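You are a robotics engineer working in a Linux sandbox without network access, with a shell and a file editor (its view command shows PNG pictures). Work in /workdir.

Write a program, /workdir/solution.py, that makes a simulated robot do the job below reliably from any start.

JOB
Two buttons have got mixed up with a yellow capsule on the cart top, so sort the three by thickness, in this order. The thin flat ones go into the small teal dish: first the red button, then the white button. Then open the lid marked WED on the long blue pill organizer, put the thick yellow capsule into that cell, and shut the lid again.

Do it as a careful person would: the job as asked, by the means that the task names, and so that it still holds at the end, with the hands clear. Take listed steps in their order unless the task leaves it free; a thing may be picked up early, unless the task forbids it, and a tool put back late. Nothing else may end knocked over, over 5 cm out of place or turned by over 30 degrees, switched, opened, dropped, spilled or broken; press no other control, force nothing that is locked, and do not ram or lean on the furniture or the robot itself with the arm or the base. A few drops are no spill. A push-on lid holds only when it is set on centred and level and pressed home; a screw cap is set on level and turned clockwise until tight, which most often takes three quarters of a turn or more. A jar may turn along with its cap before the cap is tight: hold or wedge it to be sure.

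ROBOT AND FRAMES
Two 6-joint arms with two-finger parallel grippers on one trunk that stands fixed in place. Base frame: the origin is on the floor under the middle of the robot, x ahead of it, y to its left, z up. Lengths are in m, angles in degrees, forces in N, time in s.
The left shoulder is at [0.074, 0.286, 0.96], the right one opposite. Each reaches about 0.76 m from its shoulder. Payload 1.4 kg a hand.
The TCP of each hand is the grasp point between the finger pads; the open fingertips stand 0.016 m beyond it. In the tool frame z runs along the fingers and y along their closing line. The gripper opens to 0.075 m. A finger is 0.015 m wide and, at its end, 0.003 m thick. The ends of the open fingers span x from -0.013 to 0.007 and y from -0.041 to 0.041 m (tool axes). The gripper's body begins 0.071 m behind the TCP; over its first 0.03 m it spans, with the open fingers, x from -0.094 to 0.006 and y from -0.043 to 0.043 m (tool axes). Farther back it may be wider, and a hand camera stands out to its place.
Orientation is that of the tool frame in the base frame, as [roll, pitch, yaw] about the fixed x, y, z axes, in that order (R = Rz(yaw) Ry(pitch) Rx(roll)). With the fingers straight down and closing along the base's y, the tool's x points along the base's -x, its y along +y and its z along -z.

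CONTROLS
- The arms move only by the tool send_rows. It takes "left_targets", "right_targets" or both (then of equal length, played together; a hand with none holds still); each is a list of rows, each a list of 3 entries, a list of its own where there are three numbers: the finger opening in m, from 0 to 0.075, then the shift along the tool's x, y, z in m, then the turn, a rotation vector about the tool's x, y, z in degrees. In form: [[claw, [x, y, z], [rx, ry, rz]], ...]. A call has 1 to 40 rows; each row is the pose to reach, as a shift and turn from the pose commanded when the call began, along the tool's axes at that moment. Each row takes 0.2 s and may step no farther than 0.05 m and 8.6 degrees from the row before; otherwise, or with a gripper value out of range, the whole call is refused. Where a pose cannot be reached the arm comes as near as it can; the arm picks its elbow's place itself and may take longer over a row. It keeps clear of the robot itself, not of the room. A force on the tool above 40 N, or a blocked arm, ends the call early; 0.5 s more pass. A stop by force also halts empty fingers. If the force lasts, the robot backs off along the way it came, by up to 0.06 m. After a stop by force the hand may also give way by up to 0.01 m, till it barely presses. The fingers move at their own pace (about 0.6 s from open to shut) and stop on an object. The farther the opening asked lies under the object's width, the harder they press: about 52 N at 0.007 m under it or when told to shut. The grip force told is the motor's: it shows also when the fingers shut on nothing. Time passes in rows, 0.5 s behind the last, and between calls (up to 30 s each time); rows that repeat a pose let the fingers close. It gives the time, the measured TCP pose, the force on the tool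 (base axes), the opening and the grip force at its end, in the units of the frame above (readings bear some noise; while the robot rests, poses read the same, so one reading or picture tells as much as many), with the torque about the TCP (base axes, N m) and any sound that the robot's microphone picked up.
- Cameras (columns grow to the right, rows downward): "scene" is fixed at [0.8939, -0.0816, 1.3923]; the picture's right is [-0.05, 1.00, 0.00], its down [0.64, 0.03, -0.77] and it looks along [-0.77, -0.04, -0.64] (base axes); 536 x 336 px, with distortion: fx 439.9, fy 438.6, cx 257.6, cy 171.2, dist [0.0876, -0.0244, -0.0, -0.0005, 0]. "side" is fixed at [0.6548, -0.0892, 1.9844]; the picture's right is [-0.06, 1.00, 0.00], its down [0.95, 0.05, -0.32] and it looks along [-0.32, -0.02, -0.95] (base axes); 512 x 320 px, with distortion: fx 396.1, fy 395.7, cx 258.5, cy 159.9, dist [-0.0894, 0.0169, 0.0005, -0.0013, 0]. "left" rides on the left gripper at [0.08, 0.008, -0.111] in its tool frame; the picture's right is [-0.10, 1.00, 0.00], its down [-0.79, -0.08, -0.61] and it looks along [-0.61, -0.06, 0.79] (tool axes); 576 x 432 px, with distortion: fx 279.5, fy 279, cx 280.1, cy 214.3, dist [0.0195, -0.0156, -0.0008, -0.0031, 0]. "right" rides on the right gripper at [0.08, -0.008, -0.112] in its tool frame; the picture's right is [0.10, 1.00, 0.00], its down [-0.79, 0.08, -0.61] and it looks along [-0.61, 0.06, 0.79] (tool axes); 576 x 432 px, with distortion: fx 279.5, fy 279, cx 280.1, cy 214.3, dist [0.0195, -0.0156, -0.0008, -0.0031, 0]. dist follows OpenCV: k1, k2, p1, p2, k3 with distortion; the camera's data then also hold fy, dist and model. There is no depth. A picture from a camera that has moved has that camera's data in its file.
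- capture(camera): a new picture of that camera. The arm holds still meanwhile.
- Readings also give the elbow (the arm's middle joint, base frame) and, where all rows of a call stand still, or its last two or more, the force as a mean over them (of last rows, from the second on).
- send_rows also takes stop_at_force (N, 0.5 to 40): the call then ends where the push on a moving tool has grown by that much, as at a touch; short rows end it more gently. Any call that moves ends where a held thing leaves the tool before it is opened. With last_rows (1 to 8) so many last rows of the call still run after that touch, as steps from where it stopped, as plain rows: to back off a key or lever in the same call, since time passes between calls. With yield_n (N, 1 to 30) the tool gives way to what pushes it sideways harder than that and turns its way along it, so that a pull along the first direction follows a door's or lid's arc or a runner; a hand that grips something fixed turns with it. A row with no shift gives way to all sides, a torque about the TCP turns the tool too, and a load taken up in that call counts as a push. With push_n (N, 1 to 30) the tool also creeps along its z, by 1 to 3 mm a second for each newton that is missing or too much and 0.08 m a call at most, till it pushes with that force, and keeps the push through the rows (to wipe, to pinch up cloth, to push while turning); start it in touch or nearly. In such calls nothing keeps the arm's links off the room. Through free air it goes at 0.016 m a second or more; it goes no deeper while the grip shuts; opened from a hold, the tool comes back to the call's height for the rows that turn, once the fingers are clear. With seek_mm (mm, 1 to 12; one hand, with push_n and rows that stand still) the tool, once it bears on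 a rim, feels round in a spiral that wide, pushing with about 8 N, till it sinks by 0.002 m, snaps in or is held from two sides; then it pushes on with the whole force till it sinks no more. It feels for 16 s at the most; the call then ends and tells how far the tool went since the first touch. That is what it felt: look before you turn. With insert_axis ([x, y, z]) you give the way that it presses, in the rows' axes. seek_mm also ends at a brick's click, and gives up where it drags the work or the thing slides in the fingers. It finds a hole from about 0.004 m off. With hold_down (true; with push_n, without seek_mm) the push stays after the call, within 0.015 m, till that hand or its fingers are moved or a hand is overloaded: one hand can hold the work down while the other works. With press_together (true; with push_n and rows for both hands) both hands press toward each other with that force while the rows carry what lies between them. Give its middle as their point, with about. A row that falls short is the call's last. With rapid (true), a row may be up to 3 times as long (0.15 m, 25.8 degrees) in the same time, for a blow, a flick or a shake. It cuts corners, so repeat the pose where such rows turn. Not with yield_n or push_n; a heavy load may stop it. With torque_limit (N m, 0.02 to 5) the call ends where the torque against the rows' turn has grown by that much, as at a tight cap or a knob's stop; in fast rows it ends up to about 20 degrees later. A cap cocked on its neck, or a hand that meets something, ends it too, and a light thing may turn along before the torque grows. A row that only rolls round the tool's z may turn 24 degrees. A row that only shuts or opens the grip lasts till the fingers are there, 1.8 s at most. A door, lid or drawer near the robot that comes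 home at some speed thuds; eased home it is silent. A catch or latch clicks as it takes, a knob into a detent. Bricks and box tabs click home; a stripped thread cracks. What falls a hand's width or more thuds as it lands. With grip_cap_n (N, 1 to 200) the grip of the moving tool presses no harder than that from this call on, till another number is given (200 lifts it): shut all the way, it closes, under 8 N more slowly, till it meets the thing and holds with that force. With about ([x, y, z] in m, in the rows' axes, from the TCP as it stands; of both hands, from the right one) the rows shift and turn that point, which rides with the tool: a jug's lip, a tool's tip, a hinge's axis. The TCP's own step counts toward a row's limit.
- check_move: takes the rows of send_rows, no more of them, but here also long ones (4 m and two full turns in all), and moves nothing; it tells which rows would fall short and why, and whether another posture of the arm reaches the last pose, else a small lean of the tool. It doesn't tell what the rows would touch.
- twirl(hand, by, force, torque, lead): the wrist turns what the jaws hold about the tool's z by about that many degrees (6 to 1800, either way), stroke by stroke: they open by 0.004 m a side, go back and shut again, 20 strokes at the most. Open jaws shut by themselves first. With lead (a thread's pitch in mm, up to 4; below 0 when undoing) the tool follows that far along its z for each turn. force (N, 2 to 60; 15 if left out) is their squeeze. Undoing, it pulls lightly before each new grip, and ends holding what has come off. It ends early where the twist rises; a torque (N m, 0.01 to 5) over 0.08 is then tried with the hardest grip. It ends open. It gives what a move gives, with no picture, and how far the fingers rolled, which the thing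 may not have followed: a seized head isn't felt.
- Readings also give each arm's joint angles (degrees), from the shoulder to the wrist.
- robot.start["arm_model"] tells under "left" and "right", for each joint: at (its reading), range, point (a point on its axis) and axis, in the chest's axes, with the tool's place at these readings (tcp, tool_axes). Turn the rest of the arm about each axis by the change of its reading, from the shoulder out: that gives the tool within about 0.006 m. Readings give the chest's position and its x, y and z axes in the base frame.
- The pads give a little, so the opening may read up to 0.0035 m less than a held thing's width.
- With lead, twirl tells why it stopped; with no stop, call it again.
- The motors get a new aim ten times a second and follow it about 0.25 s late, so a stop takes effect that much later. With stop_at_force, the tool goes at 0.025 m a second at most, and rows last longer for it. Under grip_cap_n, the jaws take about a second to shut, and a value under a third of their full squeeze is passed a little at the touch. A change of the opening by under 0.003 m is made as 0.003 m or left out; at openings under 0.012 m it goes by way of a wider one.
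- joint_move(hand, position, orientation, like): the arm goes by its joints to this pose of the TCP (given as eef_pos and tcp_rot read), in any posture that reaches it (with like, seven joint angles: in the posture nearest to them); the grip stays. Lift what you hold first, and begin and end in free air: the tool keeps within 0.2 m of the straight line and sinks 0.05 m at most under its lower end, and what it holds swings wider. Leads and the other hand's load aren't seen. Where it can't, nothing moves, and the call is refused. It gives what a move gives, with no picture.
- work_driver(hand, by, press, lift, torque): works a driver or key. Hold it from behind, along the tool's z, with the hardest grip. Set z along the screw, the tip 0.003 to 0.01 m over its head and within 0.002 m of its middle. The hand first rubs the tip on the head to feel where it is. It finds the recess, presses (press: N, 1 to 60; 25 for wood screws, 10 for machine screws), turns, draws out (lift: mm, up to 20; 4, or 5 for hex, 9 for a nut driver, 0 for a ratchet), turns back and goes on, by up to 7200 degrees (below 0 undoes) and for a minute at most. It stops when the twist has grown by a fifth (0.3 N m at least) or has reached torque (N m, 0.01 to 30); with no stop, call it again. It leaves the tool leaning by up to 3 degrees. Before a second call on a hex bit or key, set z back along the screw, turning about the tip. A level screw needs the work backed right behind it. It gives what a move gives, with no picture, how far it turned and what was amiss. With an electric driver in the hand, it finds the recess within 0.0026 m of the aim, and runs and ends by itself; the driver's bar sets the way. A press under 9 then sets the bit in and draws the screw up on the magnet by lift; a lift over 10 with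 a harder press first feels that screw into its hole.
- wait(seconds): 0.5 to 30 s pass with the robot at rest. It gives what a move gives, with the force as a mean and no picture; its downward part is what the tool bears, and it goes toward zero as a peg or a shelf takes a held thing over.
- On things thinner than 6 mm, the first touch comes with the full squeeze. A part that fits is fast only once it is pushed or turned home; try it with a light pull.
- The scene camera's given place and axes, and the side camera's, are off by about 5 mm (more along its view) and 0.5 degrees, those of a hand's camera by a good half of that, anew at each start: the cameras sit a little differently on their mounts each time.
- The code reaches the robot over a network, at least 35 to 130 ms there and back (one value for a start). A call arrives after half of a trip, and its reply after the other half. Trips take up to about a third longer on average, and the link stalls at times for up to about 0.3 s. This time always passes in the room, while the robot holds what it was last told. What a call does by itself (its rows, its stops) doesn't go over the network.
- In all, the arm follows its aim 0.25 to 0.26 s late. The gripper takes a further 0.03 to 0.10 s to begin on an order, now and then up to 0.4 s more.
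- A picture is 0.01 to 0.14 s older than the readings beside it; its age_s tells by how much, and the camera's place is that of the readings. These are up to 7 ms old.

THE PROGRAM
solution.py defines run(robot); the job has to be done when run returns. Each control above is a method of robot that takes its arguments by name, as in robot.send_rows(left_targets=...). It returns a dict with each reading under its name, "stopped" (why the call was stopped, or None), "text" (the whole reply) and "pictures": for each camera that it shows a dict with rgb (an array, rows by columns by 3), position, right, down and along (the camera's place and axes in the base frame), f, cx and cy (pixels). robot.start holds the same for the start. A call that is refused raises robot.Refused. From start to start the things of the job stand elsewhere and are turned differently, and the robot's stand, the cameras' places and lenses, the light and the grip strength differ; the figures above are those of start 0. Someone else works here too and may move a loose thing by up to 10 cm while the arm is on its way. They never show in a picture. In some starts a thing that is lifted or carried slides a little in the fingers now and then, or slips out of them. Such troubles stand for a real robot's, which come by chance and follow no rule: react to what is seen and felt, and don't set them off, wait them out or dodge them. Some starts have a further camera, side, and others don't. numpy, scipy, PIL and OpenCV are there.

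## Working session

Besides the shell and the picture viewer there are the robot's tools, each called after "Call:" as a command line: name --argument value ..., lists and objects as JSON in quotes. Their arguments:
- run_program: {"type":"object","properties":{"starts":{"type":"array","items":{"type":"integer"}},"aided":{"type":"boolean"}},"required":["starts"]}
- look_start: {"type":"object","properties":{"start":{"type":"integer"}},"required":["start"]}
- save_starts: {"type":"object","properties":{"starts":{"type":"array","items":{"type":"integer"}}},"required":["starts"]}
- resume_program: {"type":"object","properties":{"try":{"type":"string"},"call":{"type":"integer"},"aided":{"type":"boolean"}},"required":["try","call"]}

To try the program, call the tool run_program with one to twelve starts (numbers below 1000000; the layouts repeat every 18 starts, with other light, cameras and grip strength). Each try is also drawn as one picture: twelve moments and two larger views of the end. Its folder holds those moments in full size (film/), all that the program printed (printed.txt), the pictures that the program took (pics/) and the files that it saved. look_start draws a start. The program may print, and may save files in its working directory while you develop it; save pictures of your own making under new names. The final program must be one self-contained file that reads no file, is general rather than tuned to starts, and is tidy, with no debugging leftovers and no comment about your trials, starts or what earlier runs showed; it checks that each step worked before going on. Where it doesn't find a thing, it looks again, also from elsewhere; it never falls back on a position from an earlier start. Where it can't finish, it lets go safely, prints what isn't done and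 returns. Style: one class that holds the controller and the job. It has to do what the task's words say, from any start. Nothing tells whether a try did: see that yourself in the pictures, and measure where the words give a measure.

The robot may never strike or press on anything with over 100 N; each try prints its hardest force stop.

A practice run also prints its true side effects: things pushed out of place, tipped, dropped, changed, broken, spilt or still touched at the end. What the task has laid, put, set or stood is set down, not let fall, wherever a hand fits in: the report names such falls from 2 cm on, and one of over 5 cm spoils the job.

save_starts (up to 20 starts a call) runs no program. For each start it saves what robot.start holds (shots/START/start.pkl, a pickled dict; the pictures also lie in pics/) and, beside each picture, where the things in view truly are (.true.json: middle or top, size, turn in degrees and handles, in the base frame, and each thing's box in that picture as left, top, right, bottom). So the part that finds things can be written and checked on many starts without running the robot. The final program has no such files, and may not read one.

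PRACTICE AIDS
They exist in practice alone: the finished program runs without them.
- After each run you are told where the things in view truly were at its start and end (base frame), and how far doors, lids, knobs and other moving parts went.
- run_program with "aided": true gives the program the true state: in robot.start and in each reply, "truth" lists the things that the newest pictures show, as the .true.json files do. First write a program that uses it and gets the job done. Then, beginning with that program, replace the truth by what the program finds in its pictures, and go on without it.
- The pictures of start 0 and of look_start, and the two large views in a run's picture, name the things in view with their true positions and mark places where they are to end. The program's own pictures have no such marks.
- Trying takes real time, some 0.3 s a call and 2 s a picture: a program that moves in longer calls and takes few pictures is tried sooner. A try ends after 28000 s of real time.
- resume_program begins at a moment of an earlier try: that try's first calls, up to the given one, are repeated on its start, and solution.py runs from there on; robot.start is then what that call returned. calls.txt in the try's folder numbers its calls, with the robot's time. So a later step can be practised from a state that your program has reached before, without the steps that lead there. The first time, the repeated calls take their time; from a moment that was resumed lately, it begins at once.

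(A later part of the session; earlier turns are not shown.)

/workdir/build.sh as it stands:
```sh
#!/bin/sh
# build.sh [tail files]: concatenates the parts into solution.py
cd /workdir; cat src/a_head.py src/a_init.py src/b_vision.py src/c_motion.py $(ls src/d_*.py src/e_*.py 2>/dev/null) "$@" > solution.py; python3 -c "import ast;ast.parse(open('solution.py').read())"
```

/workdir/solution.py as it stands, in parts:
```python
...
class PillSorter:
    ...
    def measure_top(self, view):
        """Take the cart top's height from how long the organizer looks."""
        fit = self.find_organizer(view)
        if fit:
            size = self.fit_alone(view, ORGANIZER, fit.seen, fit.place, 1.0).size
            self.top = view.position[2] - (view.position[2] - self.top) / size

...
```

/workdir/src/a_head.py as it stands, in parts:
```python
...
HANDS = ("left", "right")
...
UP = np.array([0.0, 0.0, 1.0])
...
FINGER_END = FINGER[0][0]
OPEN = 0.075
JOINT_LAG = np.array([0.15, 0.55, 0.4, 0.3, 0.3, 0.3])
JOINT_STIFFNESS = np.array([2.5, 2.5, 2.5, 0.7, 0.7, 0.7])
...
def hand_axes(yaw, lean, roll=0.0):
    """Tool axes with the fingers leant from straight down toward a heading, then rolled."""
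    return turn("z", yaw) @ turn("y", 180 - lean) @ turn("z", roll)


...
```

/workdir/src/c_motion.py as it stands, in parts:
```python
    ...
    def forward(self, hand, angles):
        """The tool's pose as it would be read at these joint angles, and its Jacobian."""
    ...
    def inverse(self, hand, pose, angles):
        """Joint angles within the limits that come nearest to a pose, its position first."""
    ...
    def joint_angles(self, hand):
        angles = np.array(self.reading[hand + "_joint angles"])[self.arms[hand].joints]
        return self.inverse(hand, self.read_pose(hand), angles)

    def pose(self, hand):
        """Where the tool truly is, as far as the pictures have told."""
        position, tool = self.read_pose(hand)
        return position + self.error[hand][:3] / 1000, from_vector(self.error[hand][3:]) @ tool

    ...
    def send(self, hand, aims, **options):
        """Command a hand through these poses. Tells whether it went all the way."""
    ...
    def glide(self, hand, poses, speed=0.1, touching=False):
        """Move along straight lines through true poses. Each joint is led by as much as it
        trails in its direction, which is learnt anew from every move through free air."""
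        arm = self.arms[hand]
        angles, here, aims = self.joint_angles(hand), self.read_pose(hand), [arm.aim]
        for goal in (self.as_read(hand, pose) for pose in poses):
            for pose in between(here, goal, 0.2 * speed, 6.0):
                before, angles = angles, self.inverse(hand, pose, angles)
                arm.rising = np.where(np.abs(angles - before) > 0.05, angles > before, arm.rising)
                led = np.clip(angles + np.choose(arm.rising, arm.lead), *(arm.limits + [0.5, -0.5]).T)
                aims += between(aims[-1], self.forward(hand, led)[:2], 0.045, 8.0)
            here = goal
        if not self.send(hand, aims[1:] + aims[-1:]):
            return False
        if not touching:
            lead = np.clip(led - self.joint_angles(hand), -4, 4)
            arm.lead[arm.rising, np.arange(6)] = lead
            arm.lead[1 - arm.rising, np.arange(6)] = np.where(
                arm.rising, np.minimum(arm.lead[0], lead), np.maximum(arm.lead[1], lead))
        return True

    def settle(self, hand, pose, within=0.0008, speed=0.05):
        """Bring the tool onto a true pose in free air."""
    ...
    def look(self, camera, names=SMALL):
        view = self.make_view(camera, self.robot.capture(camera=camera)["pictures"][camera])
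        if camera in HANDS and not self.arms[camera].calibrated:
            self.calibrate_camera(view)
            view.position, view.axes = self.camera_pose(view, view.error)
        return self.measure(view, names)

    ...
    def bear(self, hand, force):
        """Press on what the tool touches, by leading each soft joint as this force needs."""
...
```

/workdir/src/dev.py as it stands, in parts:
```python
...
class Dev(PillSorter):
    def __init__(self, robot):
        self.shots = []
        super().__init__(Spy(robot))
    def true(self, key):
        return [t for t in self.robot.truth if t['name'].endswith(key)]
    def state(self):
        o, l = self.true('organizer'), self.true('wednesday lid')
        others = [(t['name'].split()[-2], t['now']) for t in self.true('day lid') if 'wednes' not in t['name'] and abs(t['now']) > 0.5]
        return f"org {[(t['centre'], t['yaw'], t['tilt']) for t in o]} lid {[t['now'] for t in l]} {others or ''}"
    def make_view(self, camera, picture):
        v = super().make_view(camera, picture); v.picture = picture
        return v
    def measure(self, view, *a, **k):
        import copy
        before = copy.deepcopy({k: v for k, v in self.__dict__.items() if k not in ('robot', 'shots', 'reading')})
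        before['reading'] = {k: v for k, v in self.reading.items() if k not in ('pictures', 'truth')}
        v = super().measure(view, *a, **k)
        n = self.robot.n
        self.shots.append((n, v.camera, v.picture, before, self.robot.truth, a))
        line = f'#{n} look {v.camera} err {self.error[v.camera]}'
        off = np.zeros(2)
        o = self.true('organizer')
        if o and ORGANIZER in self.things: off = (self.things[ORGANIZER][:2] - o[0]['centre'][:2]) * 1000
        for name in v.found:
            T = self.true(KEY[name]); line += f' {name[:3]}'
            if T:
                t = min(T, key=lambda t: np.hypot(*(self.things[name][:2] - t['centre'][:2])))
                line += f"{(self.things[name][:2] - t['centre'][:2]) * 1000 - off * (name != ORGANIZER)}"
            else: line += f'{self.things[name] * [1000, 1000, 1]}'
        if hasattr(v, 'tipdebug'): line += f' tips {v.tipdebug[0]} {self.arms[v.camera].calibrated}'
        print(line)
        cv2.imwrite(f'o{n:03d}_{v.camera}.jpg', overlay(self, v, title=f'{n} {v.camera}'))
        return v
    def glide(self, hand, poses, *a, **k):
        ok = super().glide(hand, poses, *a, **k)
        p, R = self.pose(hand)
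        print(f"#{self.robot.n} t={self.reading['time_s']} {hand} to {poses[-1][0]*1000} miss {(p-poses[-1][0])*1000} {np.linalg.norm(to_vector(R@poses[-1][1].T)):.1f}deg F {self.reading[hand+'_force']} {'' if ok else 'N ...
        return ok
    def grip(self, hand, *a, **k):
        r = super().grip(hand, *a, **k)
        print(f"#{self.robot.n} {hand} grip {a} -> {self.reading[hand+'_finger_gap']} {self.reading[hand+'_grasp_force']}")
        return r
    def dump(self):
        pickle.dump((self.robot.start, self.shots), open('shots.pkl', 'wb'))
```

View /workdir/view/a.png

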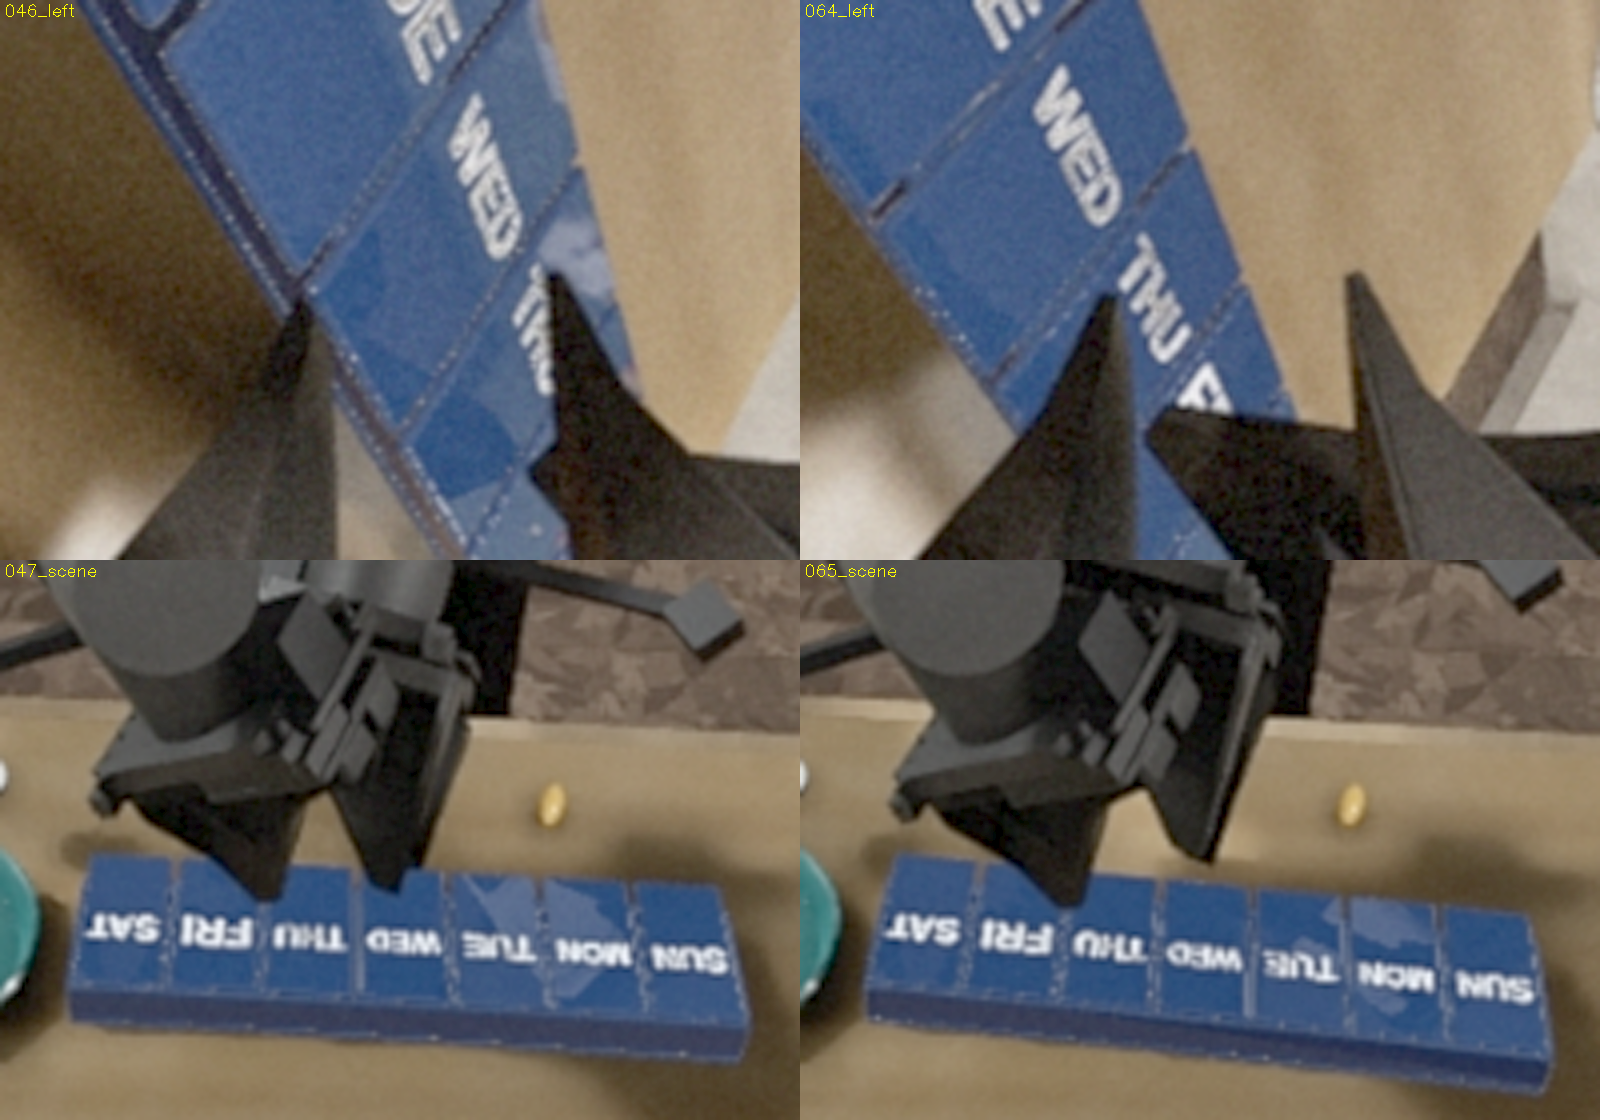

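```bash
cd /workdir
python3 - <<'EOF'
s=open('/workdir/src/dev.py').read()
s=s.replace('''    def grip(self, hand, *a, **k):''','''    def send(self, hand, aims, **k):
        ok = super().send(hand, aims, **k)
        q = self.joint_angles(hand); qa = self.inverse(hand, self.arms[hand].aim, q)
        J = self.forward(hand, q)[2]
        self.moves.append((self.robot.n, hand, qa, q, np.array(self.reading[hand+'_joint angles']), np.r_[self.reading[hand+'_force'], self.reading[hand+'_ft_torque']], J, self.arms[hand].rising.copy()))
        return ok
    def grip(self, hand, *a, **k):''')
s=s.replace("self.shots = []","self.shots, self.moves = [], []").replace("('robot', 'shots', 'reading')","('robot', 'shots', 'reading', 'moves')")
s=s.replace("(self.robot.start, self.shots)","(self.robot.start, self.shots, self.moves)")
open('/workdir/src/dev.py','w').write(s)
EOF
sed -i 's/^JOINT_STIFFNESS = .*/JOINT_STIFFNESS = np.array([1.4, 1.4, 1.4, 0.35, 0.2, 0.2])/' src/a_head.py
cat > exp/e4.py <<'EOF'

def run(robot):
    c = Dev(robot)
    try: job(c)
    finally: c.dump()
def job(c):
    S = c.robot.start['pictures']
    for k in range(2): c.measure_top(c.make_view('scene', S['scene']))
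    c.measure(c.make_view('scene', S['scene']), ())
    O = c.on_organizer
    def at(point, R, tip=(0,0,FINGER_END)): return O(np.array(point)) - R @ np.array(tip), R
    def show(tag=''):
        print(c.robot.n,tag, {h: (np.round((c.pose(h)[0]+c.pose(h)[1][:,2]*FINGER_END-O(np.zeros(3)))*1000,1).tolist(), c.reading[h+'_force']) for h in HANDS}, c.reading['left_finger_gap'], c.state())
    c.glide('right', [at((-0.07,-0.12,0.13), hand_axes(10,10))]); c.look('right')
    c.glide('right', [at((-0.0,-0.07,0.07), hand_axes(10,25))]); c.look('right')
    c.glide('right', [at((-0.07,-0.2,0.13), hand_axes(30,20))])
    c.glide('left', [at((-0.07,0.0,0.13), hand_axes(0,10))]); c.look('left')
    c.glide('left', [at((-0.0,0.0,0.07), hand_axes(0,25))]); c.look('left')
    c.glide('left', [at((-0.13,0.07,0.1), hand_axes(-20,55,90))]); c.look('left')
    # hold
    Rr = hand_axes(70,35)
    c.glide('right', [at((-0.018,-0.06,0.07), Rr)]); c.look('right')
    c.grip('right', 0.0, 20)
    c.settle('right', at((-0.018,-0.04,0.04), Rr)); c.look('right')
    c.settle('right', at((-0.018,-0.04,0.035), Rr))
    c.glide('right', [at((-0.018,-0.04,0.027), Rr)], 0.02, True); show('touch')
    for f in (5,10,15,20): c.bear('right', -f*UP); show(f'bear {f}')
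    Rl = hand_axes(-15,65,90); gap=0.02; tip=(0,-gap/2,FINGER_END)
    c.grip('left', gap)
    c.settle('left', at((-0.08,0.018,0.04), Rl, tip)); c.look('left')
    c.settle('left', at((-0.046,0.004,0.015), Rl, tip)); c.look('left')
    c.settle('left', at((-0.046,0.004,0.015), Rl, tip))
    c.glide('left', [at((-0.0285,0.0,0.015), Rl, tip)],0.03); show('under')
    c.grip('left',0.0,8); show('pinch'); c.look('left'); c.look('scene',())
    for f in np.arange(2,17,1.5):
        c.bear('left', f*UP); show(f'lift {f}')
        if c.true('wednesday lid')[0]['now']>3: break
    c.look('left'); c.look('scene',()); show()
EOF
./build.sh src/dev.py exp/e4.py
```

```text
(no output)
```

Call:
run_program --starts '[0]' --aided true

```text
start 0: the program ran to its end; ended at 76 s after 55 calls; force stops 0; side effects: pill box wednesday is still touched; pill box thursday is still touched; picture: runs/008_start0/film.png
truly, at the start (base frame, m): coat button middle [0.356, -0.119, 0.802], turned -9.0 degrees; pill dish middle [0.47, -0.217, 0.81], turned 0.0 degrees; coat button middle [0.379, -0.207, 0.802], turned 74.0 degrees; morning pill organizer wednesday lid middle [0.465, -0.027, 0.826], turned to -0.0 degrees (shut 0.0, open 110.0); fish oil capsule middle [0.38, 0.039, 0.805], turned 160.0 degrees; morning pill organizer wednesday cell top [0.47, -0.027, 0.804], turned -90.0 degrees; morning pill organizer saturday lid middle [0.465, -0.134, 0.826], turned to -0.0 degrees (shut 0.0, open 110.0); morning pill organizer monday lid middle [0.465, 0.044, 0.826], turned to -0.0 degrees (shut 0.0, open 110.0); morning pill organizer friday lid middle [0.465, -0.099, 0.826], turned to -0.0 degrees (shut 0.0, open 110.0); morning pill organizer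 sunday lid middle [0.465, 0.08, 0.826], turned to -0.0 degrees (shut 0.0, open 110.0); morning pill organizer tuesday lid middle [0.465, 0.009, 0.826], turned to -0.0 degrees (shut 0.0, open 110.0); morning pill organizer thursday lid middle [0.465, -0.063, 0.826], turned to -0.0 degrees (shut 0.0, open 110.0); morning pill organizer middle [0.47, -0.027, 0.812], turned -90.0 degrees; microwave timer middle [0.383, 0.32, 0.93], turned to 0.0 degrees (shut 0.0, open 200.0); cart leaf bracket middle [0.339, 0.334, 0.733], turned to 0.0 degrees (shut 0.0, open 90.0); lid middle [0.75, -0.237, 1.01], turned 90.0 degrees
truly, at the end (base frame, m): coat button middle [0.356, -0.119, 0.802], turned -9.0 degrees; pill dish middle [0.47, -0.217, 0.81], turned 0.0 degrees; coat button middle [0.379, -0.207, 0.802], turned 74.0 degrees; morning pill organizer wednesday lid middle [0.467, -0.027, 0.826], turned to 0.1 degrees (shut 0.0, open 110.0); fish oil capsule middle [0.38, 0.039, 0.805], turned 160.0 degrees; morning pill organizer wednesday cell top [0.472, -0.027, 0.804], turned -90.0 degrees; morning pill organizer thursday lid middle [0.467, -0.062, 0.826], turned to -0.0 degrees (shut 0.0, open 110.0); morning pill organizer friday lid middle [0.466, -0.098, 0.826], turned to -0.0 degrees (shut 0.0, open 110.0); morning pill organizer middle [0.472, -0.027, 0.812], turned -90.0 degrees; morning pill organizer tuesday lid middle [0.467, 0.009, 0.826], turned to -0.0 degrees (shut 0.0, open 110.0); morning pill organizer saturday lid middle [0.466, -0.134, 0.826], turned to -0.0 degrees (shut 0.0, open 110.0); morning pill organizer monday lid middle [0.468, 0.045, 0.826], turned to -0.0 degrees (shut 0.0, open 110.0); morning pill organizer sunday lid middle [0.468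, 0.08, 0.826], turned to -0.0 degrees (shut 0.0, open 110.0); water bottle middle [0.75, -0.237, 0.906], turned 90.0 degrees; microwave timer middle [0.383, 0.32, 0.93], turned to 0.0 degrees (shut 0.0, open 200.0); microwave cord middle [0.75, 0.164, 0.812]
truly, parts that move: morning pill organizer wednesday lid turns from 0 (shut) to 110 (open) degrees: -0 at the start, -0 to 0.1 on the way, 0.1 at the end; morning pill organizer saturday lid turns from 0 (shut) to 110 (open) degrees: -0 at the start, -0 to -0 on the way, -0 at the end; morning pill organizer monday lid turns from 0 (shut) to 110 (open) degrees: -0 at the start, -0 to -0 on the way, -0 at the end; morning pill organizer friday lid turns from 0 (shut) to 110 (open) degrees: -0 at the start, -0 to -0 on the way, -0 at the end; morning pill organizer sunday lid turns from 0 (shut) to 110 (open) degrees: -0 at the start, -0 to -0 on the way, -0 at the end; morning pill organizer tuesday lid turns from 0 (shut) to 110 (open) degrees: -0 at the start, -0 to -0 on the way, -0 at the end; morning pill organizer thursday lid turns from 0 (shut) to 110 (open) degrees: -0 at the start, -0 to -0 on the way, -0 at the end; microwave timer turns from 0 (shut) to 200 (open) degrees: 0 at the start, 0 to 0 on the way, 0 at the end
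 {'left': ([-30.6, -1.6, 25.1], [-0.6, 0.5, -5.5]), 'right': ([-21.5, -38.2, 24.4], [-1.5, -2.5, 22.2])} 0.0065 org [([0.472, -0.027, 0.812], -90.0, 0)] lid [0.1] 
   #48 | None ['left hand out of reach, approached as far as the arm can: row 1 (row 1: the arm would meet the other arm; short by 0.004 m and 1.0 degrees)']
48 lift 8.0 {'left': ([-30.6, -1.6, 25.1], [-0.1, 1.8, -6.0]), 'right': ([-21.5, -38.2, 24.4], [-2.2, -1.6, 21.8])} 0.0065 org [([0.472, -0.027, 0.812], -90.0, 0)] lid [0.1] 
   #49 | None ['left hand out of reach, approached as far as the arm can: row 1 (row 1: the arm would meet the other arm; short by 0.003 m and 1.0 degrees)']
49 lift 9.5 {'left': ([-30.6, -1.6, 25.1], [-0.9, 0.5, -4.8]), 'right': ([-21.5, -38.2, 24.4], [-2.2, -2.4, 22.9])} 0.0065 org [([0.472, -0.027, 0.812], -90.0, 0)] lid [0.1] 
   #50 | None ['left hand out of reach, approached as far as the arm can: row 1 (row 1: the arm would meet the other arm; short by 0.004 m and 1.0 degrees)']
50 lift 11.0 {'left': ([-30.6, -1.6, 25.1], [-0.5, 0.5, -5.5]), 'right': ([-21.5, -38.2, 24.4], [-1.5, -2.3, 23.1])} 0.0065 org [([0.472, -0.027, 0.812], -90.0, 0)] lid [0.1] 
   #51 | None ['left hand out of reach, approached as far as the arm can: row 1 (row 1: the arm would meet the other arm; short by 0.004 m and 1.0 degrees)']
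51 lift 12.5 {'left': ([-30.6, -1.6, 25.1], [0.7, 0.9, -6.6]), 'right': ([-21.5, -38.2, 24.4], [-1.1, -1.0, 21.6])} 0.0065 org [([0.472, -0.027, 0.812], -90.0, 0)] lid [0.1] 
   #52 | None ['left hand out of reach, approached as far as the arm can: row 1 (row 1: the arm would meet the other arm; short by 0.004 m and 1.0 degrees)']
52 lift 14.0 {'left': ([-30.6, -1.6, 25.1], [0.2, 1.0, -6.1]), 'right': ([-21.5, -38.2, 24.4], [-1.7, -2.2, 22.5])} 0.0065 org [([0.472, -0.027, 0.812], -90.0, 0)] lid [0.1] 
   #53 | None ['left hand out of reach, approached as far as the arm can: row 1 (row 1: the arm would meet the other arm; short by 0.004 m and 1.0 degrees)']
53 lift 15.5 {'left': ([-30.6, -1.6, 25.1], [-0.7, 2.1, -6.5]), 'right': ([-21.5, -38.2, 24.4], [-1.3, -2.4, 23.0])} 0.0065 org [([0.472, -0.027, 0.812], -90.0, 0)] lid [0.1] 
#54 look left err [ 14.8  -0.5 -11.1   0.7   1.9  -0.7] org[13.4 30. ] cap[ -0.4 -37.3]
#55 look scene err [-3.4  1.5 -1.4  0.2 -0.1  0.1] org[14.1 -7.6] dis[-0.8 -1.2]
55  {'left': ([-29.9, -2.2, 23.9], [-0.7, 2.1, -6.5]), 'right': ([-21.2, -38.7, 24.4], [-1.3, -2.4, 23.0])} 0.0065 org [([0.472, -0.027, 0.812], -90.0, 0)] lid [0.1]
```

```bash
cd /workdir/runs/008_start0 && cut -c1-230 printed.txt | head -58; cd /workdir; cat > t2.py <<'EOF'
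import pickle,sys,numpy as np
np.set_printoptions(precision=2,suppress=True,linewidth=200)
S,shots,M=pickle.load(open(sys.argv[1]+'/shots.pkl','rb'))
last={}
for n,h,qa,q,qr,W,J,r in M:
    print(n,h[0],'dq',q-last.get(h,q),'lead',qa-q,'tau',J.T@W,r); last[h]=q
EOF
python3 t2.py runs/008_start0 | head -36
```

```text
#0 look scene err [-0.  0.  0. -0. -0.  0.] org[ 15.9 -11.4] dis[-1.7 -0.9]
#1 t=2.5 right to [ 412.4 -158.4  944.5] miss [ 0.9 -1.  -0.4] 0.1deg F [-0.6, 0.0, -0.1] 
#2 look right err [ 18.6 -13.4  -4.1  -1.3   3.4   1.8] org[ 15.3 -10.4] dis[-2.1 -1.6] red[-1.4  1.2] whi[-2.3 -0.3] cap[1.4 0.6]
#3 t=5.0 right to [ 477.8 -108.5  883.3] miss [-1.7 -0.3 -0.8] 0.7deg F [-1.8, -0.7, 1.1] 
#4 look right err [ 16.6 -15.6  -7.3  -2.6   2.9   1.9] org[17.8 -7.2] tips [-6.1  0.8  4.6] True
#5 t=8.0 right to [ 410.9 -236.2  943.8] miss [-1.   1.3 -3.5] 0.3deg F [3.9, 1.8, 0.0] 
#6 t=10.9 left to [415.1 -33.4 944.5] miss [-0.6  1.   1.6] 2.0deg F [-5.3, 5.4, -2.4] 
#7 look left err [ 8.8  0.2  1.8  0.4  1.1 -0. ] org[ 15.1 -10.1] dis[-1.8 -1.9] red[-1.1  2. ] whi[-1.5 -0.8] cap[1.8 1.9] tips [ 3.9  3.3 -4.7] False
#8 t=13.6 left to [478.4 -37.1 883.3] miss [0.1 0.6 0.1] 0.3deg F [4.0, -5.0, 0.1] 
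#9 look left err [10.7 -2.1 -5.2  0.6  1.4 -0. ] org[12.8 -6.9] tips [ 3.9  3.4 -5. ] True
#10 t=18.6 left to [341.2  41.8 908. ] miss [ 0.   1.7 -1. ] 0.2deg F [0.4, -0.7, -1.8] 
#11 look left err [14.5  1.1 -7.7  0.9  1.3  0.2] org[12.  -8.2] dis[ 1.4 -1.6] red[ 1.5 -3.6] whi[ 1.4 -5. ] cap[1.2 0.3]
#12 t=22.0 right to [ 460.7 -103.8  881.9] miss [1.8 2.1 2.5] 1.0deg F [-1.1, -0.5, 0.1] 
#13 look right err [ 15.  -16.7  -6.2  -2.4   1.3   2. ] org[14.3 -6.9] cap[-1.4 -1. ]
#14 right grip (0.0, 20) -> 0.0 9.5
#15 t=28.8 right to [463.1 -82.5 851.9] miss [ 2.1 -0.6 -0.3] 0.5deg F [-3.9, -2.6, 0.7] 
#16 t=29.7 right to [463.1 -82.5 851.9] miss [-1.4 -0.1  0.1] 0.5deg F [2.4, 1.4, -1.1] 
#17 t=30.7 right to [463.1 -82.5 851.9] miss [-1.3 -0.4 -0.4] 0.4deg F [2.5, 1.3, 0.1] 
#18 t=31.7 right to [463.1 -82.5 851.9] miss [-0.1  0.3 -0.1] 0.2deg F [1.7, -0.2, -0.3] 
#19 look right err [ 15.2 -16.4  -9.   -2.    0.3   2.1] org[14.2 -6.9] cap[-1.3 -1.4]
#20 t=33.3 right to [462.8 -82.5 846.9] miss [ 0.5 -1.3  1.9] 0.4deg F [-3.7, -0.8, -0.3] 
#21 t=34.3 right to [462.8 -82.5 846.9] miss [-0.4  0.6 -1.6] 0.3deg F [-2.2, -0.9, 1.5] 
#22 t=35.3 right to [462.8 -82.5 846.9] miss [ 0.  -1.4 -2.4] 0.2deg F [2.3, 2.5, -1.2] 
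#23 t=36.3 right to [462.8 -82.5 846.9] miss [-0.2 -0.3 -0.4] 0.3deg F [-0.3, -0.7, -2.4] 
#24 t=37.4 right to [462.8 -82.5 838.9] miss [0.6 0.4 2.9] 0.3deg F [-0.8, 0.0, 1.4] 
24 touch {'left': ([-127.2, 76.2, 96.3], [1.2, -2.1, -0.8]), 'right': ([-17.6, -39.5, 29.9], [-0.8, 0.0, 1.4])} 0.075 org [([0.47, -0.027, 0.812], -90.0, 0)] lid [-0.0] 
25 bear 5 {'left': ([-127.3, 76.2, 96.1], [1.7, -1.6, -0.5]), 'right': ([-18.5, -39.4, 28.5], [0.6, -0.9, 7.3])} 0.075 org [([0.47, -0.027, 0.812], -90.0, 0)] lid [-0.0] 
26 bear 10 {'left': ([-127.3, 76.2, 96.1], [1.5, -2.6, -1.1]), 'right': ([-18.8, -40.0, 26.8], [-1.0, -1.7, 11.9])} 0.075 org [([0.47, -0.027, 0.812], -90.0, 0)] lid [-0.0] 
27 bear 15 {'left': ([-127.3, 76.2, 96.1], [1.3, -2.3, -1.4]), 'right': ([-19.7, -39.5, 25.6], [-2.3, -2.0, 16.7])} 0.075 org [([0.47, -0.027, 0.812], -90.0, 0)] lid [-0.0] 
28 bear 20 {'left': ([-127.3, 76.2, 96.1], [1.7, -1.5, -1.4]), 'right': ([-20.7, -39.6, 24.0], [-1.8, -1.3, 23.3])} 0.075 org [([0.47, -0.027, 0.812], -90.0, 0)] lid [-0.0] 
#29 left grip (0.02,) -> 0.0199 0.1
#30 t=52.3 left to [394.3 -12.8 854.6] miss [-1.  -1.1 -2.4] 0.4deg F [-1.5, 2.9, 2.3] 
#31 t=53.2 left to [394.3 -12.8 854.6] miss [-0.4  0.4 -0.2] 0.3deg F [1.8, -2.6, -1.9] 
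#32 look left err [14.9 -0.6 -8.6  1.2  1.6 -0.1] org[13.4 -6.4] cap[-0.2 -0.5]
#33 t=55.6 left to [427.5 -26.7 829.6] miss [-0.1  2.3  0.1] 0.3deg F [-3.0, 1.7, 2.7] 
#34 t=56.6 left to [427.5 -26.7 829.6] miss [-0.6 -3.3  0.8] 0.6deg F [-0.1, 0.6, 0.1] 
#35 t=57.6 left to [427.5 -26.7 829.6] miss [-0.4  1.1 -1.2] 0.4deg F [0.2, -1.6, -0.9] 
#36 t=58.6 left to [427.5 -26.7 829.6] miss [-0.3 -0.2 -0.7] 0.2deg F [-1.7, 2.4, 1.7] 
#37 look left err [ 15.6  -0.1 -10.1   0.8   1.4  -0.3] org[13.4 -6.9] cap[-0.8 -0.1]
#38 t=60.1 left to [427.5 -27.3 829.6] miss [ 0.4  0.9 -0.9] 0.2deg F [0.2, 1.6, -4.3] 
#39 t=61.1 left to [427.5 -27.3 829.6] miss [ 0.2  0.3 -0.1] 0.2deg F [-0.1, 0.8, -2.6] 
#40 t=62.5 left to [445.  -31.3 829.6] miss [-0.5 -0.8  0.3] 0.3deg F [-3.2, 3.1, 2.6] 
40 under {'left': ([-25.0, -1.9, 24.3], [-3.2, 3.1, 2.6]), 'right': ([-19.8, -39.4, 24.1], [-2.6, -2.0, 22.1])} 0.0199 org [([0.47, -0.027, 0.812], -90.0, 0)] lid [-0.0] 
#41 left grip (0.0, 8) -> 0.0061 35.9
41 pinch {'left': ([-25.8, -1.7, 23.1], [-4.2, 3.7, 2.9]), 'right': ([-18.6, -39.5, 24.3], [-1.1, -2.1, 22.8])} 0.0061 org [([0.472, -0.027, 0.812], -90.0, 0)] lid [0.1] 
#42 look left err [ 14.2  -0.4 -10.    0.6   1.5  -0.3] org[12.9 -6.8] cap[-0.2 -0.1]
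#43 look scene err [-2.4  1.3 -1.3  0.2 -0.   0. ] org[14.4 -8.1] dis[-0.9 -1.2]
44 lift 2.0 {'left': ([-30.1, -1.1, 24.9], [-1.3, 1.4, -6.1]), 'right': ([-21.5, -38.3, 24.4], [-2.6, -1.5, 22.0])} 0.0065 org [([0.472, -0.027, 0.812], -90.0, 0)] lid [0.1] 
45 lift 3.5 {'left': ([-30.6, -1.5, 25.1], [-0.5, 2.0, -5.5]), 'right': ([-21.6, -38.3, 24.4], [-2.7, -2.3, 21.7])} 0.0065 org [([0.472, -0.027, 0.812], -90.0, 0)] lid [0.1] 
   #46 | None ['left hand out of reach, approached as far as the arm can: row 2 (row 2: the arm would meet the other arm; short by 0.005 m and 1.0 degrees)']
46 lift 5.0 {'left': ([-30.6, -1.6, 25.2], [-0.8, 1.0, -5.0]), 'right': ([-21.5, -38.2, 24.4], [-1.7, -2.3, 22.1])} 0.0065 org [([0.472, -0.027, 0.812], -90.0, 0)] lid [0.1] 
   #47 | None ['left hand out of reach, approached as far as the arm can: row 1 (row 1: the arm would meet the other arm; short by 0.004 m and 1.0 degrees)']
47 lift 6.5 {'left': ([-30.6, -1.6, 25.1], [-0.6, 0.5, -5.5]), 'right': ([-21.5, -38.2, 24.4], [-1.5, -2.5, 22.2])} 0.0065 org [([0.472, -0.027, 0.812], -90.0, 0)] lid [0.1] 
   #48 | None ['left hand out of reach, approached as far as the arm can: row 1 (row 1: the arm would meet the other arm; short by 0.004 m and 1.0 degrees)']
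48 lift 8.0 {'left': ([-30.6, -1.6, 25.1], [-0.1, 1.8, -6.0]), 'right': ([-21.5, -38.2, 24.4], [-2.2, -1.6, 21.8])} 0.0065 org [([0.472, -0.027, 0.812], -90.0, 0)] lid [0.1] 
   #49 | None ['left hand out of reach, approached as far as the arm can: row 1 (row 1: the arm would meet the other arm; short by 0.003 m and 1.0 degrees)']
49 lift 9.5 {'left': ([-30.6, -1.6, 25.1], [-0.9, 0.5, -4.8]), 'right': ([-21.5, -38.2, 24.4], [-2.2, -2.4, 22.9])} 0.0065 org [([0.472, -0.027, 0.812], -90.0, 0)] lid [0.1] 
   #50 | None ['left hand out of reach, approached as far as the arm can: row 1 (row 1: the arm would meet the other arm; short by 0.004 m and 1.0 degrees)']
1 r dq [0. 0. 0. 0. 0. 0.] lead [ 0.32  0.54 -0.49 -0.1   0.33 -0.03] tau [ 0.    0.1   0.22  0.19 -0.04  0.09] [1 1 0 0 1 0]
3 r dq [  7.45   1.68  13.31 -31.68   6.83   7.27] lead [ 0.29  0.36  0.67 -0.8   0.49  0.51] tau [ 0.12 -0.33  0.25  0.37 -0.03 -0.04] [1 1 1 0 1 1]
5 r dq [-16.79 -21.65  12.45  13.35 -16.01 -32.74] lead [-0.4  -0.78  0.18  0.72 -0.36 -0.33] tau [ 0.24 -0.1  -1.2  -1.04 -0.1   0.02] [0 0 1 1 0 0]
6 l dq [0. 0. 0. 0. 0. 0.] lead [-0.07  0.61  0.02  0.    0.4  -0.3 ] tau [-0.17  1.19  1.76  1.83  0.06 -0.21] [0 1 0 1 1 0]
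8 l dq [ -0.2   -4.94  25.6  -31.08  10.31  -2.65] lead [-0.02 -0.82  0.97 -0.87  0.38 -0.35] tau [ 0.72 -0.52 -1.53 -1.48 -0.31  0.22] [0 0 1 0 1 0]
10 l dq [  21.45  -48.1    89.63  -69.42   17.95 -101.38] lead [ 0.3  -0.71  0.43 -0.23 -0.24 -0.33] tau [ 0.05  0.51  0.27  0.07 -0.19  0.1 ] [1 0 1 0 0 0]
12 r dq [ 11.17  16.    -2.23 -22.43 -17.77 -24.55] lead [ 0.11  0.59 -0.51 -0.18 -0.37 -0.16] tau [-0.02  0.08  0.39  0.3   0.02  0.09] [1 1 0 0 0 0]
14 r dq [ 0.07  0.03 -0.07 -0.3  -0.27 -0.08] lead [ 0.04  0.56 -0.44  0.13 -0.11 -0.08] tau [-0.2  -0.    0.37  0.28  0.04  0.03] [1 1 0 0 0 0]
15 r dq [ 2.21  6.52 -1.65 -3.54  1.43  3.14] lead [ 0.17  0.43 -0.39  0.12  0.11  0.31] tau [-0.13  0.17  1.35  0.97 -0.    0.14] [1 1 0 0 1 1]
16 r dq [ 0.03 -0.14 -0.03  0.82 -0.65 -0.25] lead [ 0.2  -0.79  0.32  0.2  -0.1  -0.11] tau [-0.07  0.15 -0.64 -0.57  0.13 -0.07] [1 0 1 1 0 0]
17 r dq [ 0.02  0.01  0.08 -0.12  0.2   0.11] lead [ 0.21 -0.81  0.38 -0.29  0.19  0.25] tau [-0.08 -0.34 -1.   -0.65  0.04 -0.08] [1 0 1 0 1 1]
18 r dq [ 0.14 -0.03  0.07 -0.45  0.35  0.04] lead [ 0.08 -0.8   0.36 -0.25 -0.08 -0.21] tau [-0.49  0.01 -0.36 -0.26  0.17 -0.04] [1 0 1 0 1 0]
20 r dq [-0.32  0.32 -0.69  1.12 -0.27 -0.09] lead [-0.23  0.88 -0.71  0.4  -0.11 -0.11] tau [ 0.5   0.53  1.36  0.87 -0.18  0.19] [0 1 0 1 0 0]
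21 r dq [ 0.24  0.75 -0.47  0.27 -0.02  0.29] lead [ 0.    0.56 -0.56  0.34 -0.1   0.06] tau [ 0.23 -0.4   0.34  0.4  -0.15  0.02] [1 1 0 1 0 1]
22 r dq [-0.26 -0.12  0.43 -0.39 -0.07 -0.26] lead [-0.05 -1.    0.09  0.07 -0.02 -0.05] tau [ 0.41  0.26 -0.62 -0.53 -0.06 -0.02] [0 0 1 0 0 0]
23 r dq [ 0.15 -0.06 -0.46  0.61  0.05  0.08] lead [ 0.04 -1.13 -0.38  0.05  0.01  0.04] tau [-0.18  1.08  0.92  0.32  0.12 -0.  ] [1 0 0 1 1 1]
24 r dq [ 0.02  0.37  0.82 -1.7  -0.05 -0.02] lead [ 0.05  0.87  0.24 -0.15  0.09  0.05] tau [ 0.13 -0.5  -0.15  0.07 -0.11  0.1 ] [1 1 1 0 1 1]
25 r dq [ 0.09  0.04  0.27 -0.26  0.12  0.21] lead [-0.09  2.07  0.91  1.51  0.87 -0.22] tau [-0.49 -3.07 -2.19 -0.55 -0.06 -0.02] [1 1 1 0 1 1]
26 r dq [-0.08  0.11  0.26 -0.33 -0.06  0.15] lead [ 0.08  3.53  2.01  2.76  2.01 -0.16] tau [-0.41 -4.78 -2.91 -0.47 -0.27  0.04] [1 1 1 0 1 1]
27 r dq [-0.01  0.02  0.35 -0.43 -0.27  0.17] lead [ 0.01  5.15  3.    4.05  3.22 -0.19] tau [-0.19 -6.68 -3.9  -0.58 -0.58  0.08] [1 1 1 0 1 1]
28 r dq [-0.18 -0.01  0.6  -0.73 -0.53  0.22] lead [ 0.18  6.7   3.82  5.53  4.53 -0.27] tau [-0.08 -9.54 -6.11 -1.27 -0.93  0.14] [1 1 1 0 1 1]
29 l dq [ 0.1  -0.24  0.5  -0.4  -0.44 -0.49] lead [ 0.2  -0.47 -0.08  0.17  0.21  0.16] tau [ 0.08  0.4   0.13  0.05 -0.19  0.03] [1 0 1 0 0 0]
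30 l dq [ -0.18  29.02 -13.15 -24.62   8.19  -2.83] lead [-0.2   0.47 -0.26 -0.49  0.38 -0.42] tau [-0.44 -0.54  0.51  0.11  0.52 -0.07] [0 1 0 0 1 0]
31 l dq [-0.12 -0.35  0.31 -0.33  0.14 -0.35] lead [-0.26 -0.76  0.33 -0.42  0.24 -0.17] tau [ 0.29  0.45 -0.51 -0.09 -0.51  0.05] [0 0 1 0 1 0]
33 l dq [-3.64  8.45 -6.47 -4.25 -2.57 -2.15] lead [-0.16  0.56 -0.71  0.1  -0.45 -0.18] tau [ 0.28 -0.85  0.21 -0.11  0.44  0.02] [0 1 0 0 0 0]
34 l dq [ 0.31  0.15 -0.67  0.29 -0.44 -0.02] lead [ 0.09  0.49 -0.48  0.52 -0.22 -0.17] tau [-0.19 -0.02  0.11  0.    0.11  0.02] [1 1 0 1 0 0]
35 l dq [-0.29 -0.12  0.43  0.41  0.05 -0.08] lead [-0.09 -0.7   0.12  0.33  0.43 -0.08] tau [ 0.57  0.22 -0.23 -0.02 -0.39  0.03] [0 0 1 1 1 0]
36 l dq [ 0.12  0.15 -0.29 -0.03  0.23  0.07] lead [ 0.04  0.4  -0.4  -0.06  0.39  0.32] tau [-0.23 -0.39  0.49  0.06  0.38 -0.04] [1 1 0 0 1 1]
38 l dq [ 0.05 -0.29 -0.22  0.88  0.17  0.02] lead [ 0.17 -0.8  -0.62  0.73  0.57  0.59] tau [-0.55  1.98  1.5   0.67 -0.14  0.2 ] [1 0 0 1 1 1]
39 l dq [ 0.07 -0.11 -0.11  0.25  0.06  0.05] lead [ 0.22 -0.79 -0.73  0.87  0.69  0.82] tau [-0.22  1.19  0.89  0.4  -0.11  0.15] [1 0 0 1 1 1]
40 l dq [-1.72  1.51 -3.65  1.71 -1.42 -1.01] lead [-0.22  0.5  -0.5   0.2  -0.31 -0.11] tau [-0.13 -0.73  0.58  0.02  0.61  0.03] [0 1 0 1 0 0]
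41 l dq [ 0.11  0.15 -0.04  0.02  0.25  0.74] lead [-0.33  0.36 -0.46  0.19 -0.56 -0.85] tau [ 0.12 -0.96  0.6  -0.14  0.63  0.06] [0 1 0 1 0 0]
44 l dq [ 0.08 -0.15 -0.12  0.15  0.32  0.26] lead [-0.08 -1.29 -0.78 -1.02  0.8  -0.7 ] tau [-0.06  2.74  2.03  0.8  -0.25  0.42] [0 1 0 1 0 0]
45 l dq [ 0.08 -0.05  0.    0.07  0.03  0.13] lead [-0.08 -1.88 -1.2  -1.56  1.78 -0.91] tau [-0.47  2.56  1.98  0.81 -0.18  0.32] [0 1 0 1 0 0]
46 l dq [ 0.01 -0.01 -0.02  0.04  0.01  0.01] lead [-0.  0. -0.  0. -0. -0.] tau [ 0.02  2.24  1.61  0.66 -0.33  0.3 ] [0 1 0 1 0 0]
47 l dq [-0.01 -0.05 -0.04  0.21 -0.05  0.07] lead [ 0.  0. -0.  0.  0.  0.] tau [ 0.12  2.38  1.56  0.64 -0.42  0.35] [0 1 0 1 0 0]
```

```bash
cd /workdir && python3 - <<'EOF'
s=open('exp/e4.py').read()
s=s.replace("hand_axes(-20,55,90)","hand_axes(-15,60,-90)").replace("Rr = hand_axes(70,35)","Rr = hand_axes(80,38)")
s=s.replace("Rl = hand_axes(-15,65,90); gap=0.02; tip=(0,-gap/2,FINGER_END)","Rl = hand_axes(-12,68,-90); gap=0.02; tip=(0,gap/2,FINGER_END)")
s=s.replace("for f in (5,10,15,20)","for f in (10,20,25)").replace("(-0.046,0.004,0.015)","(-0.046,0.0,0.016)").replace("(-0.0285,0.0,0.015)","(-0.0295,-0.004,0.016)")
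s=s.replace("np.arange(2,17,1.5)","np.arange(2,20,1.5)")
open('exp/e5.py','w').write(s)
s=open('src/c_motion.py').read()
s=s.replace("aims[1:] + aims[-1:]","aims[1:] + aims[-1:] * 3").replace("> 0.05, angles","> 0.1, angles")
open('src/c_motion.py','w').write(s)
s=open('src/a_head.py').read()
s=s.replace("[0.15, 0.55, 0.4, 0.3, 0.3, 0.3]","[0.1, 0.55, 0.4, 0.2, 0.2, 0.2]")
open('src/a_head.py','w').write(s)
EOF
./build.sh src/dev.py exp/e5.py
```

```text
(no output)
```

Call:
run_program --starts '[0]' --aided true

```text
start 0: the program ran to its end; ended at 84 s after 49 calls; force stops 0; side effects: pill box wednesday is still touched; pill box thursday is still touched; picture: runs/009_start0/film.png
truly, at the start (base frame, m): coat button middle [0.356, -0.119, 0.802], turned -9.0 degrees; pill dish middle [0.47, -0.217, 0.81], turned 0.0 degrees; coat button middle [0.379, -0.207, 0.802], turned 74.0 degrees; morning pill organizer wednesday lid middle [0.465, -0.027, 0.826], turned to -0.0 degrees (shut 0.0, open 110.0); fish oil capsule middle [0.38, 0.039, 0.805], turned 160.0 degrees; morning pill organizer wednesday cell top [0.47, -0.027, 0.804], turned -90.0 degrees; morning pill organizer saturday lid middle [0.465, -0.134, 0.826], turned to -0.0 degrees (shut 0.0, open 110.0); morning pill organizer monday lid middle [0.465, 0.044, 0.826], turned to -0.0 degrees (shut 0.0, open 110.0); morning pill organizer friday lid middle [0.465, -0.099, 0.826], turned to -0.0 degrees (shut 0.0, open 110.0); morning pill organizer sunday lid middle [0.465, 0.08, 0.826], turned to -0.0 degrees (shut 0.0, open 110.0); morning pill organizer tuesday lid middle [0.465, 0.009, 0.826], turned to -0.0 degrees (shut 0.0, open 110.0); morning pill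 organizer thursday lid middle [0.465, -0.063, 0.826], turned to -0.0 degrees (shut 0.0, open 110.0); morning pill organizer middle [0.47, -0.027, 0.812], turned -90.0 degrees; microwave timer middle [0.383, 0.32, 0.93], turned to 0.0 degrees (shut 0.0, open 200.0); cart leaf bracket middle [0.339, 0.334, 0.733], turned to 0.0 degrees (shut 0.0, open 90.0); lid middle [0.75, -0.237, 1.01], turned 90.0 degrees
truly, at the end (base frame, m): coat button middle [0.356, -0.119, 0.802], turned -9.0 degrees; pill dish middle [0.47, -0.217, 0.81], turned 0.0 degrees; coat button middle [0.379, -0.207, 0.802], turned 74.0 degrees; morning pill organizer wednesday lid middle [0.481, -0.027, 0.848], turned to 45.9 degrees (shut 0.0, open 110.0); fish oil capsule middle [0.38, 0.039, 0.805], turned 160.0 degrees; morning pill organizer wednesday cell top [0.477, -0.027, 0.804], turned -91.0 degrees; morning pill organizer thursday lid middle [0.471, -0.063, 0.826], turned to -0.0 degrees (shut 0.0, open 110.0); morning pill organizer friday lid middle [0.471, -0.098, 0.826], turned to -0.0 degrees (shut 0.0, open 110.0); morning pill organizer middle [0.477, -0.027, 0.812], turned -91.0 degrees; morning pill organizer tuesday lid middle [0.472, 0.009, 0.826], turned to -0.0 degrees (shut 0.0, open 110.0); morning pill organizer saturday lid middle [0.47, -0.134, 0.826], turned to -0.0 degrees (shut 0.0, open 110.0); morning pill organizer monday lid middle [0.473, 0.045, 0.826], turned to -0.0 degrees (shut 0.0, open 110.0); morning pill organizer sunday lid middle [0.473, 0.08, 0.826], turned to -0.0 degrees (shut 0.0, open 110.0); water bottle middle [0.75, -0.237, 0.906], turned 90.0 degrees; microwave cord middle [0.75, 0.164, 0.812]; lid middle [0.75, -0.237, 1.01], turned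 90.0 degrees
truly, parts that move: morning pill organizer wednesday lid turns from 0 (shut) to 110 (open) degrees: -0 at the start, -0 to 45.9 on the way, 45.9 at the end; morning pill organizer saturday lid turns from 0 (shut) to 110 (open) degrees: -0 at the start, -0 to -0 on the way, -0 at the end; morning pill organizer monday lid turns from 0 (shut) to 110 (open) degrees: -0 at the start, -0 to -0 on the way, -0 at the end; morning pill organizer friday lid turns from 0 (shut) to 110 (open) degrees: -0 at the start, -0 to -0 on the way, -0 at the end; morning pill organizer sunday lid turns from 0 (shut) to 110 (open) degrees: -0 at the start, -0 to -0 on the way, -0 at the end; morning pill organizer tuesday lid turns from 0 (shut) to 110 (open) degrees: -0 at the start, -0 to -0 on the way, -0 at the end; morning pill organizer thursday lid turns from 0 (shut) to 110 (open) degrees: -0 at the start, -0 to -0 on the way, -0 at the end; microwave timer turns from 0 (shut) to 200 (open) degrees: 0 at the start, 0 to 0 on the way, 0 at the end
3.7 left to [427.2 -26.3 830. ] miss [0.5 0.1 1.3] 0.3deg F [1.8, -1.0, -3.9] 
#35 t=65.1 left to [427.2 -26.3 830. ] miss [-0.3  0.1  0.4] 0.2deg F [0.5, -0.8, -2.8] 
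#36 t=66.9 left to [443.6 -30.4 830. ] miss [-0.2  0.4  0.2] 0.4deg F [-2.1, 1.7, 2.9] 
36 under {'left': ([-26.0, -4.1, 25.5], [-2.1, 1.7, 2.9]), 'right': ([-20.5, -43.5, 19.4], [-1.4, -2.3, 26.2])} 0.0199 org [([0.471, -0.026, 0.812], -90.0, 0)] lid [-0.0] 
#37 left grip (0.0, 8) -> 0.0063 11.0
37 pinch {'left': ([-26.7, -6.8, 26.3], [-3.9, 2.0, 1.6]), 'right': ([-19.5, -43.4, 19.4], [0.1, -1.5, 25.5])} 0.0063 org [([0.472, -0.026, 0.812], -90.0, 0)] lid [0.0] 
#38 look left err [14.1 -4.2 -7.3  1.1  0.9  0.2] org[12.3 -2.8]
#39 look scene err [-1.   1.3 -0.5  0.1  0.1 -0. ] org[14.2 -8.9] dis[-2.  -1.3]
40 lift 2.0 {'left': ([-28.7, -1.1, 27.6], [-1.7, 0.6, -3.0]), 'right': ([-21.6, -37.5, 19.5], [-1.3, -2.9, 25.8])} 0.0063 org [([0.472, -0.026, 0.812], -90.0, 0)] lid [0.1] 
41 lift 3.5 {'left': ([-28.6, -1.6, 28.1], [-3.4, 1.2, -5.4]), 'right': ([-21.6, -37.5, 19.5], [-1.8, -0.8, 25.6])} 0.0063 org [([0.472, -0.026, 0.812], -90.0, 0)] lid [0.1] 
42 lift 5.0 {'left': ([-28.5, -1.7, 28.6], [-2.5, 1.9, -5.1]), 'right': ([-21.7, -37.5, 19.5], [-1.0, -1.5, 25.2])} 0.0063 org [([0.472, -0.026, 0.812], -90.0, 0)] lid [0.1] 
43 lift 6.5 {'left': ([-28.8, -1.9, 29.1], [-3.0, 2.9, -6.8]), 'right': ([-21.6, -37.5, 19.5], [-1.3, -1.8, 26.2])} 0.0063 org [([0.472, -0.026, 0.812], -90.0, 0)] lid [0.1] 
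44 lift 8.0 {'left': ([-28.3, -1.8, 29.7], [-2.4, 3.4, -8.9]), 'right': ([-21.6, -37.5, 19.5], [-0.6, -1.4, 25.4])} 0.0063 org [([0.473, -0.026, 0.812], -90.0, 0)] lid [0.2] 
45 lift 9.5 {'left': ([-28.0, -2.1, 30.1], [-1.6, 1.1, -9.5]), 'right': ([-21.6, -37.5, 19.5], [-1.2, -1.8, 25.7])} 0.0063 org [([0.473, -0.026, 0.812], -90.0, 0)] lid [0.2] 
46 lift 11.0 {'left': ([-27.3, -1.4, 30.5], [-2.1, 1.8, -11.5]), 'right': ([-21.6, -37.5, 19.5], [-1.4, -1.7, 25.5])} 0.0065 org [([0.473, -0.026, 0.812], -90.0, 0)] lid [0.2] 
47 lift 12.5 {'left': ([-15.8, -8.1, 63.7], [-1.4, 0.5, -5.9]), 'right': ([-17.6, -37.5, 20.1], [-1.4, -1.8, 24.9])} 0.0034 org [([0.477, -0.027, 0.812], -91.0, 0)] lid [35.5] 
#48 look left err [11.6 -4.1 -8.1  4.   0.6  0.9] org[14.6 -8. ]
#49 look scene err [-1.8  1.6 -1.6 -0.   0.  -0.2] org[14.6 -8.7] dis[-1.9 -1. ]
49  {'left': ([-23.5, -6.7, 62.9], [-1.4, 0.5, -5.9]), 'right': ([-23.0, -36.8, 20.1], [-1.4, -1.8, 24.9])} 0.0034 org [([0.477, -0.027, 0.812], -91.0, 1)] lid [45.3]
```

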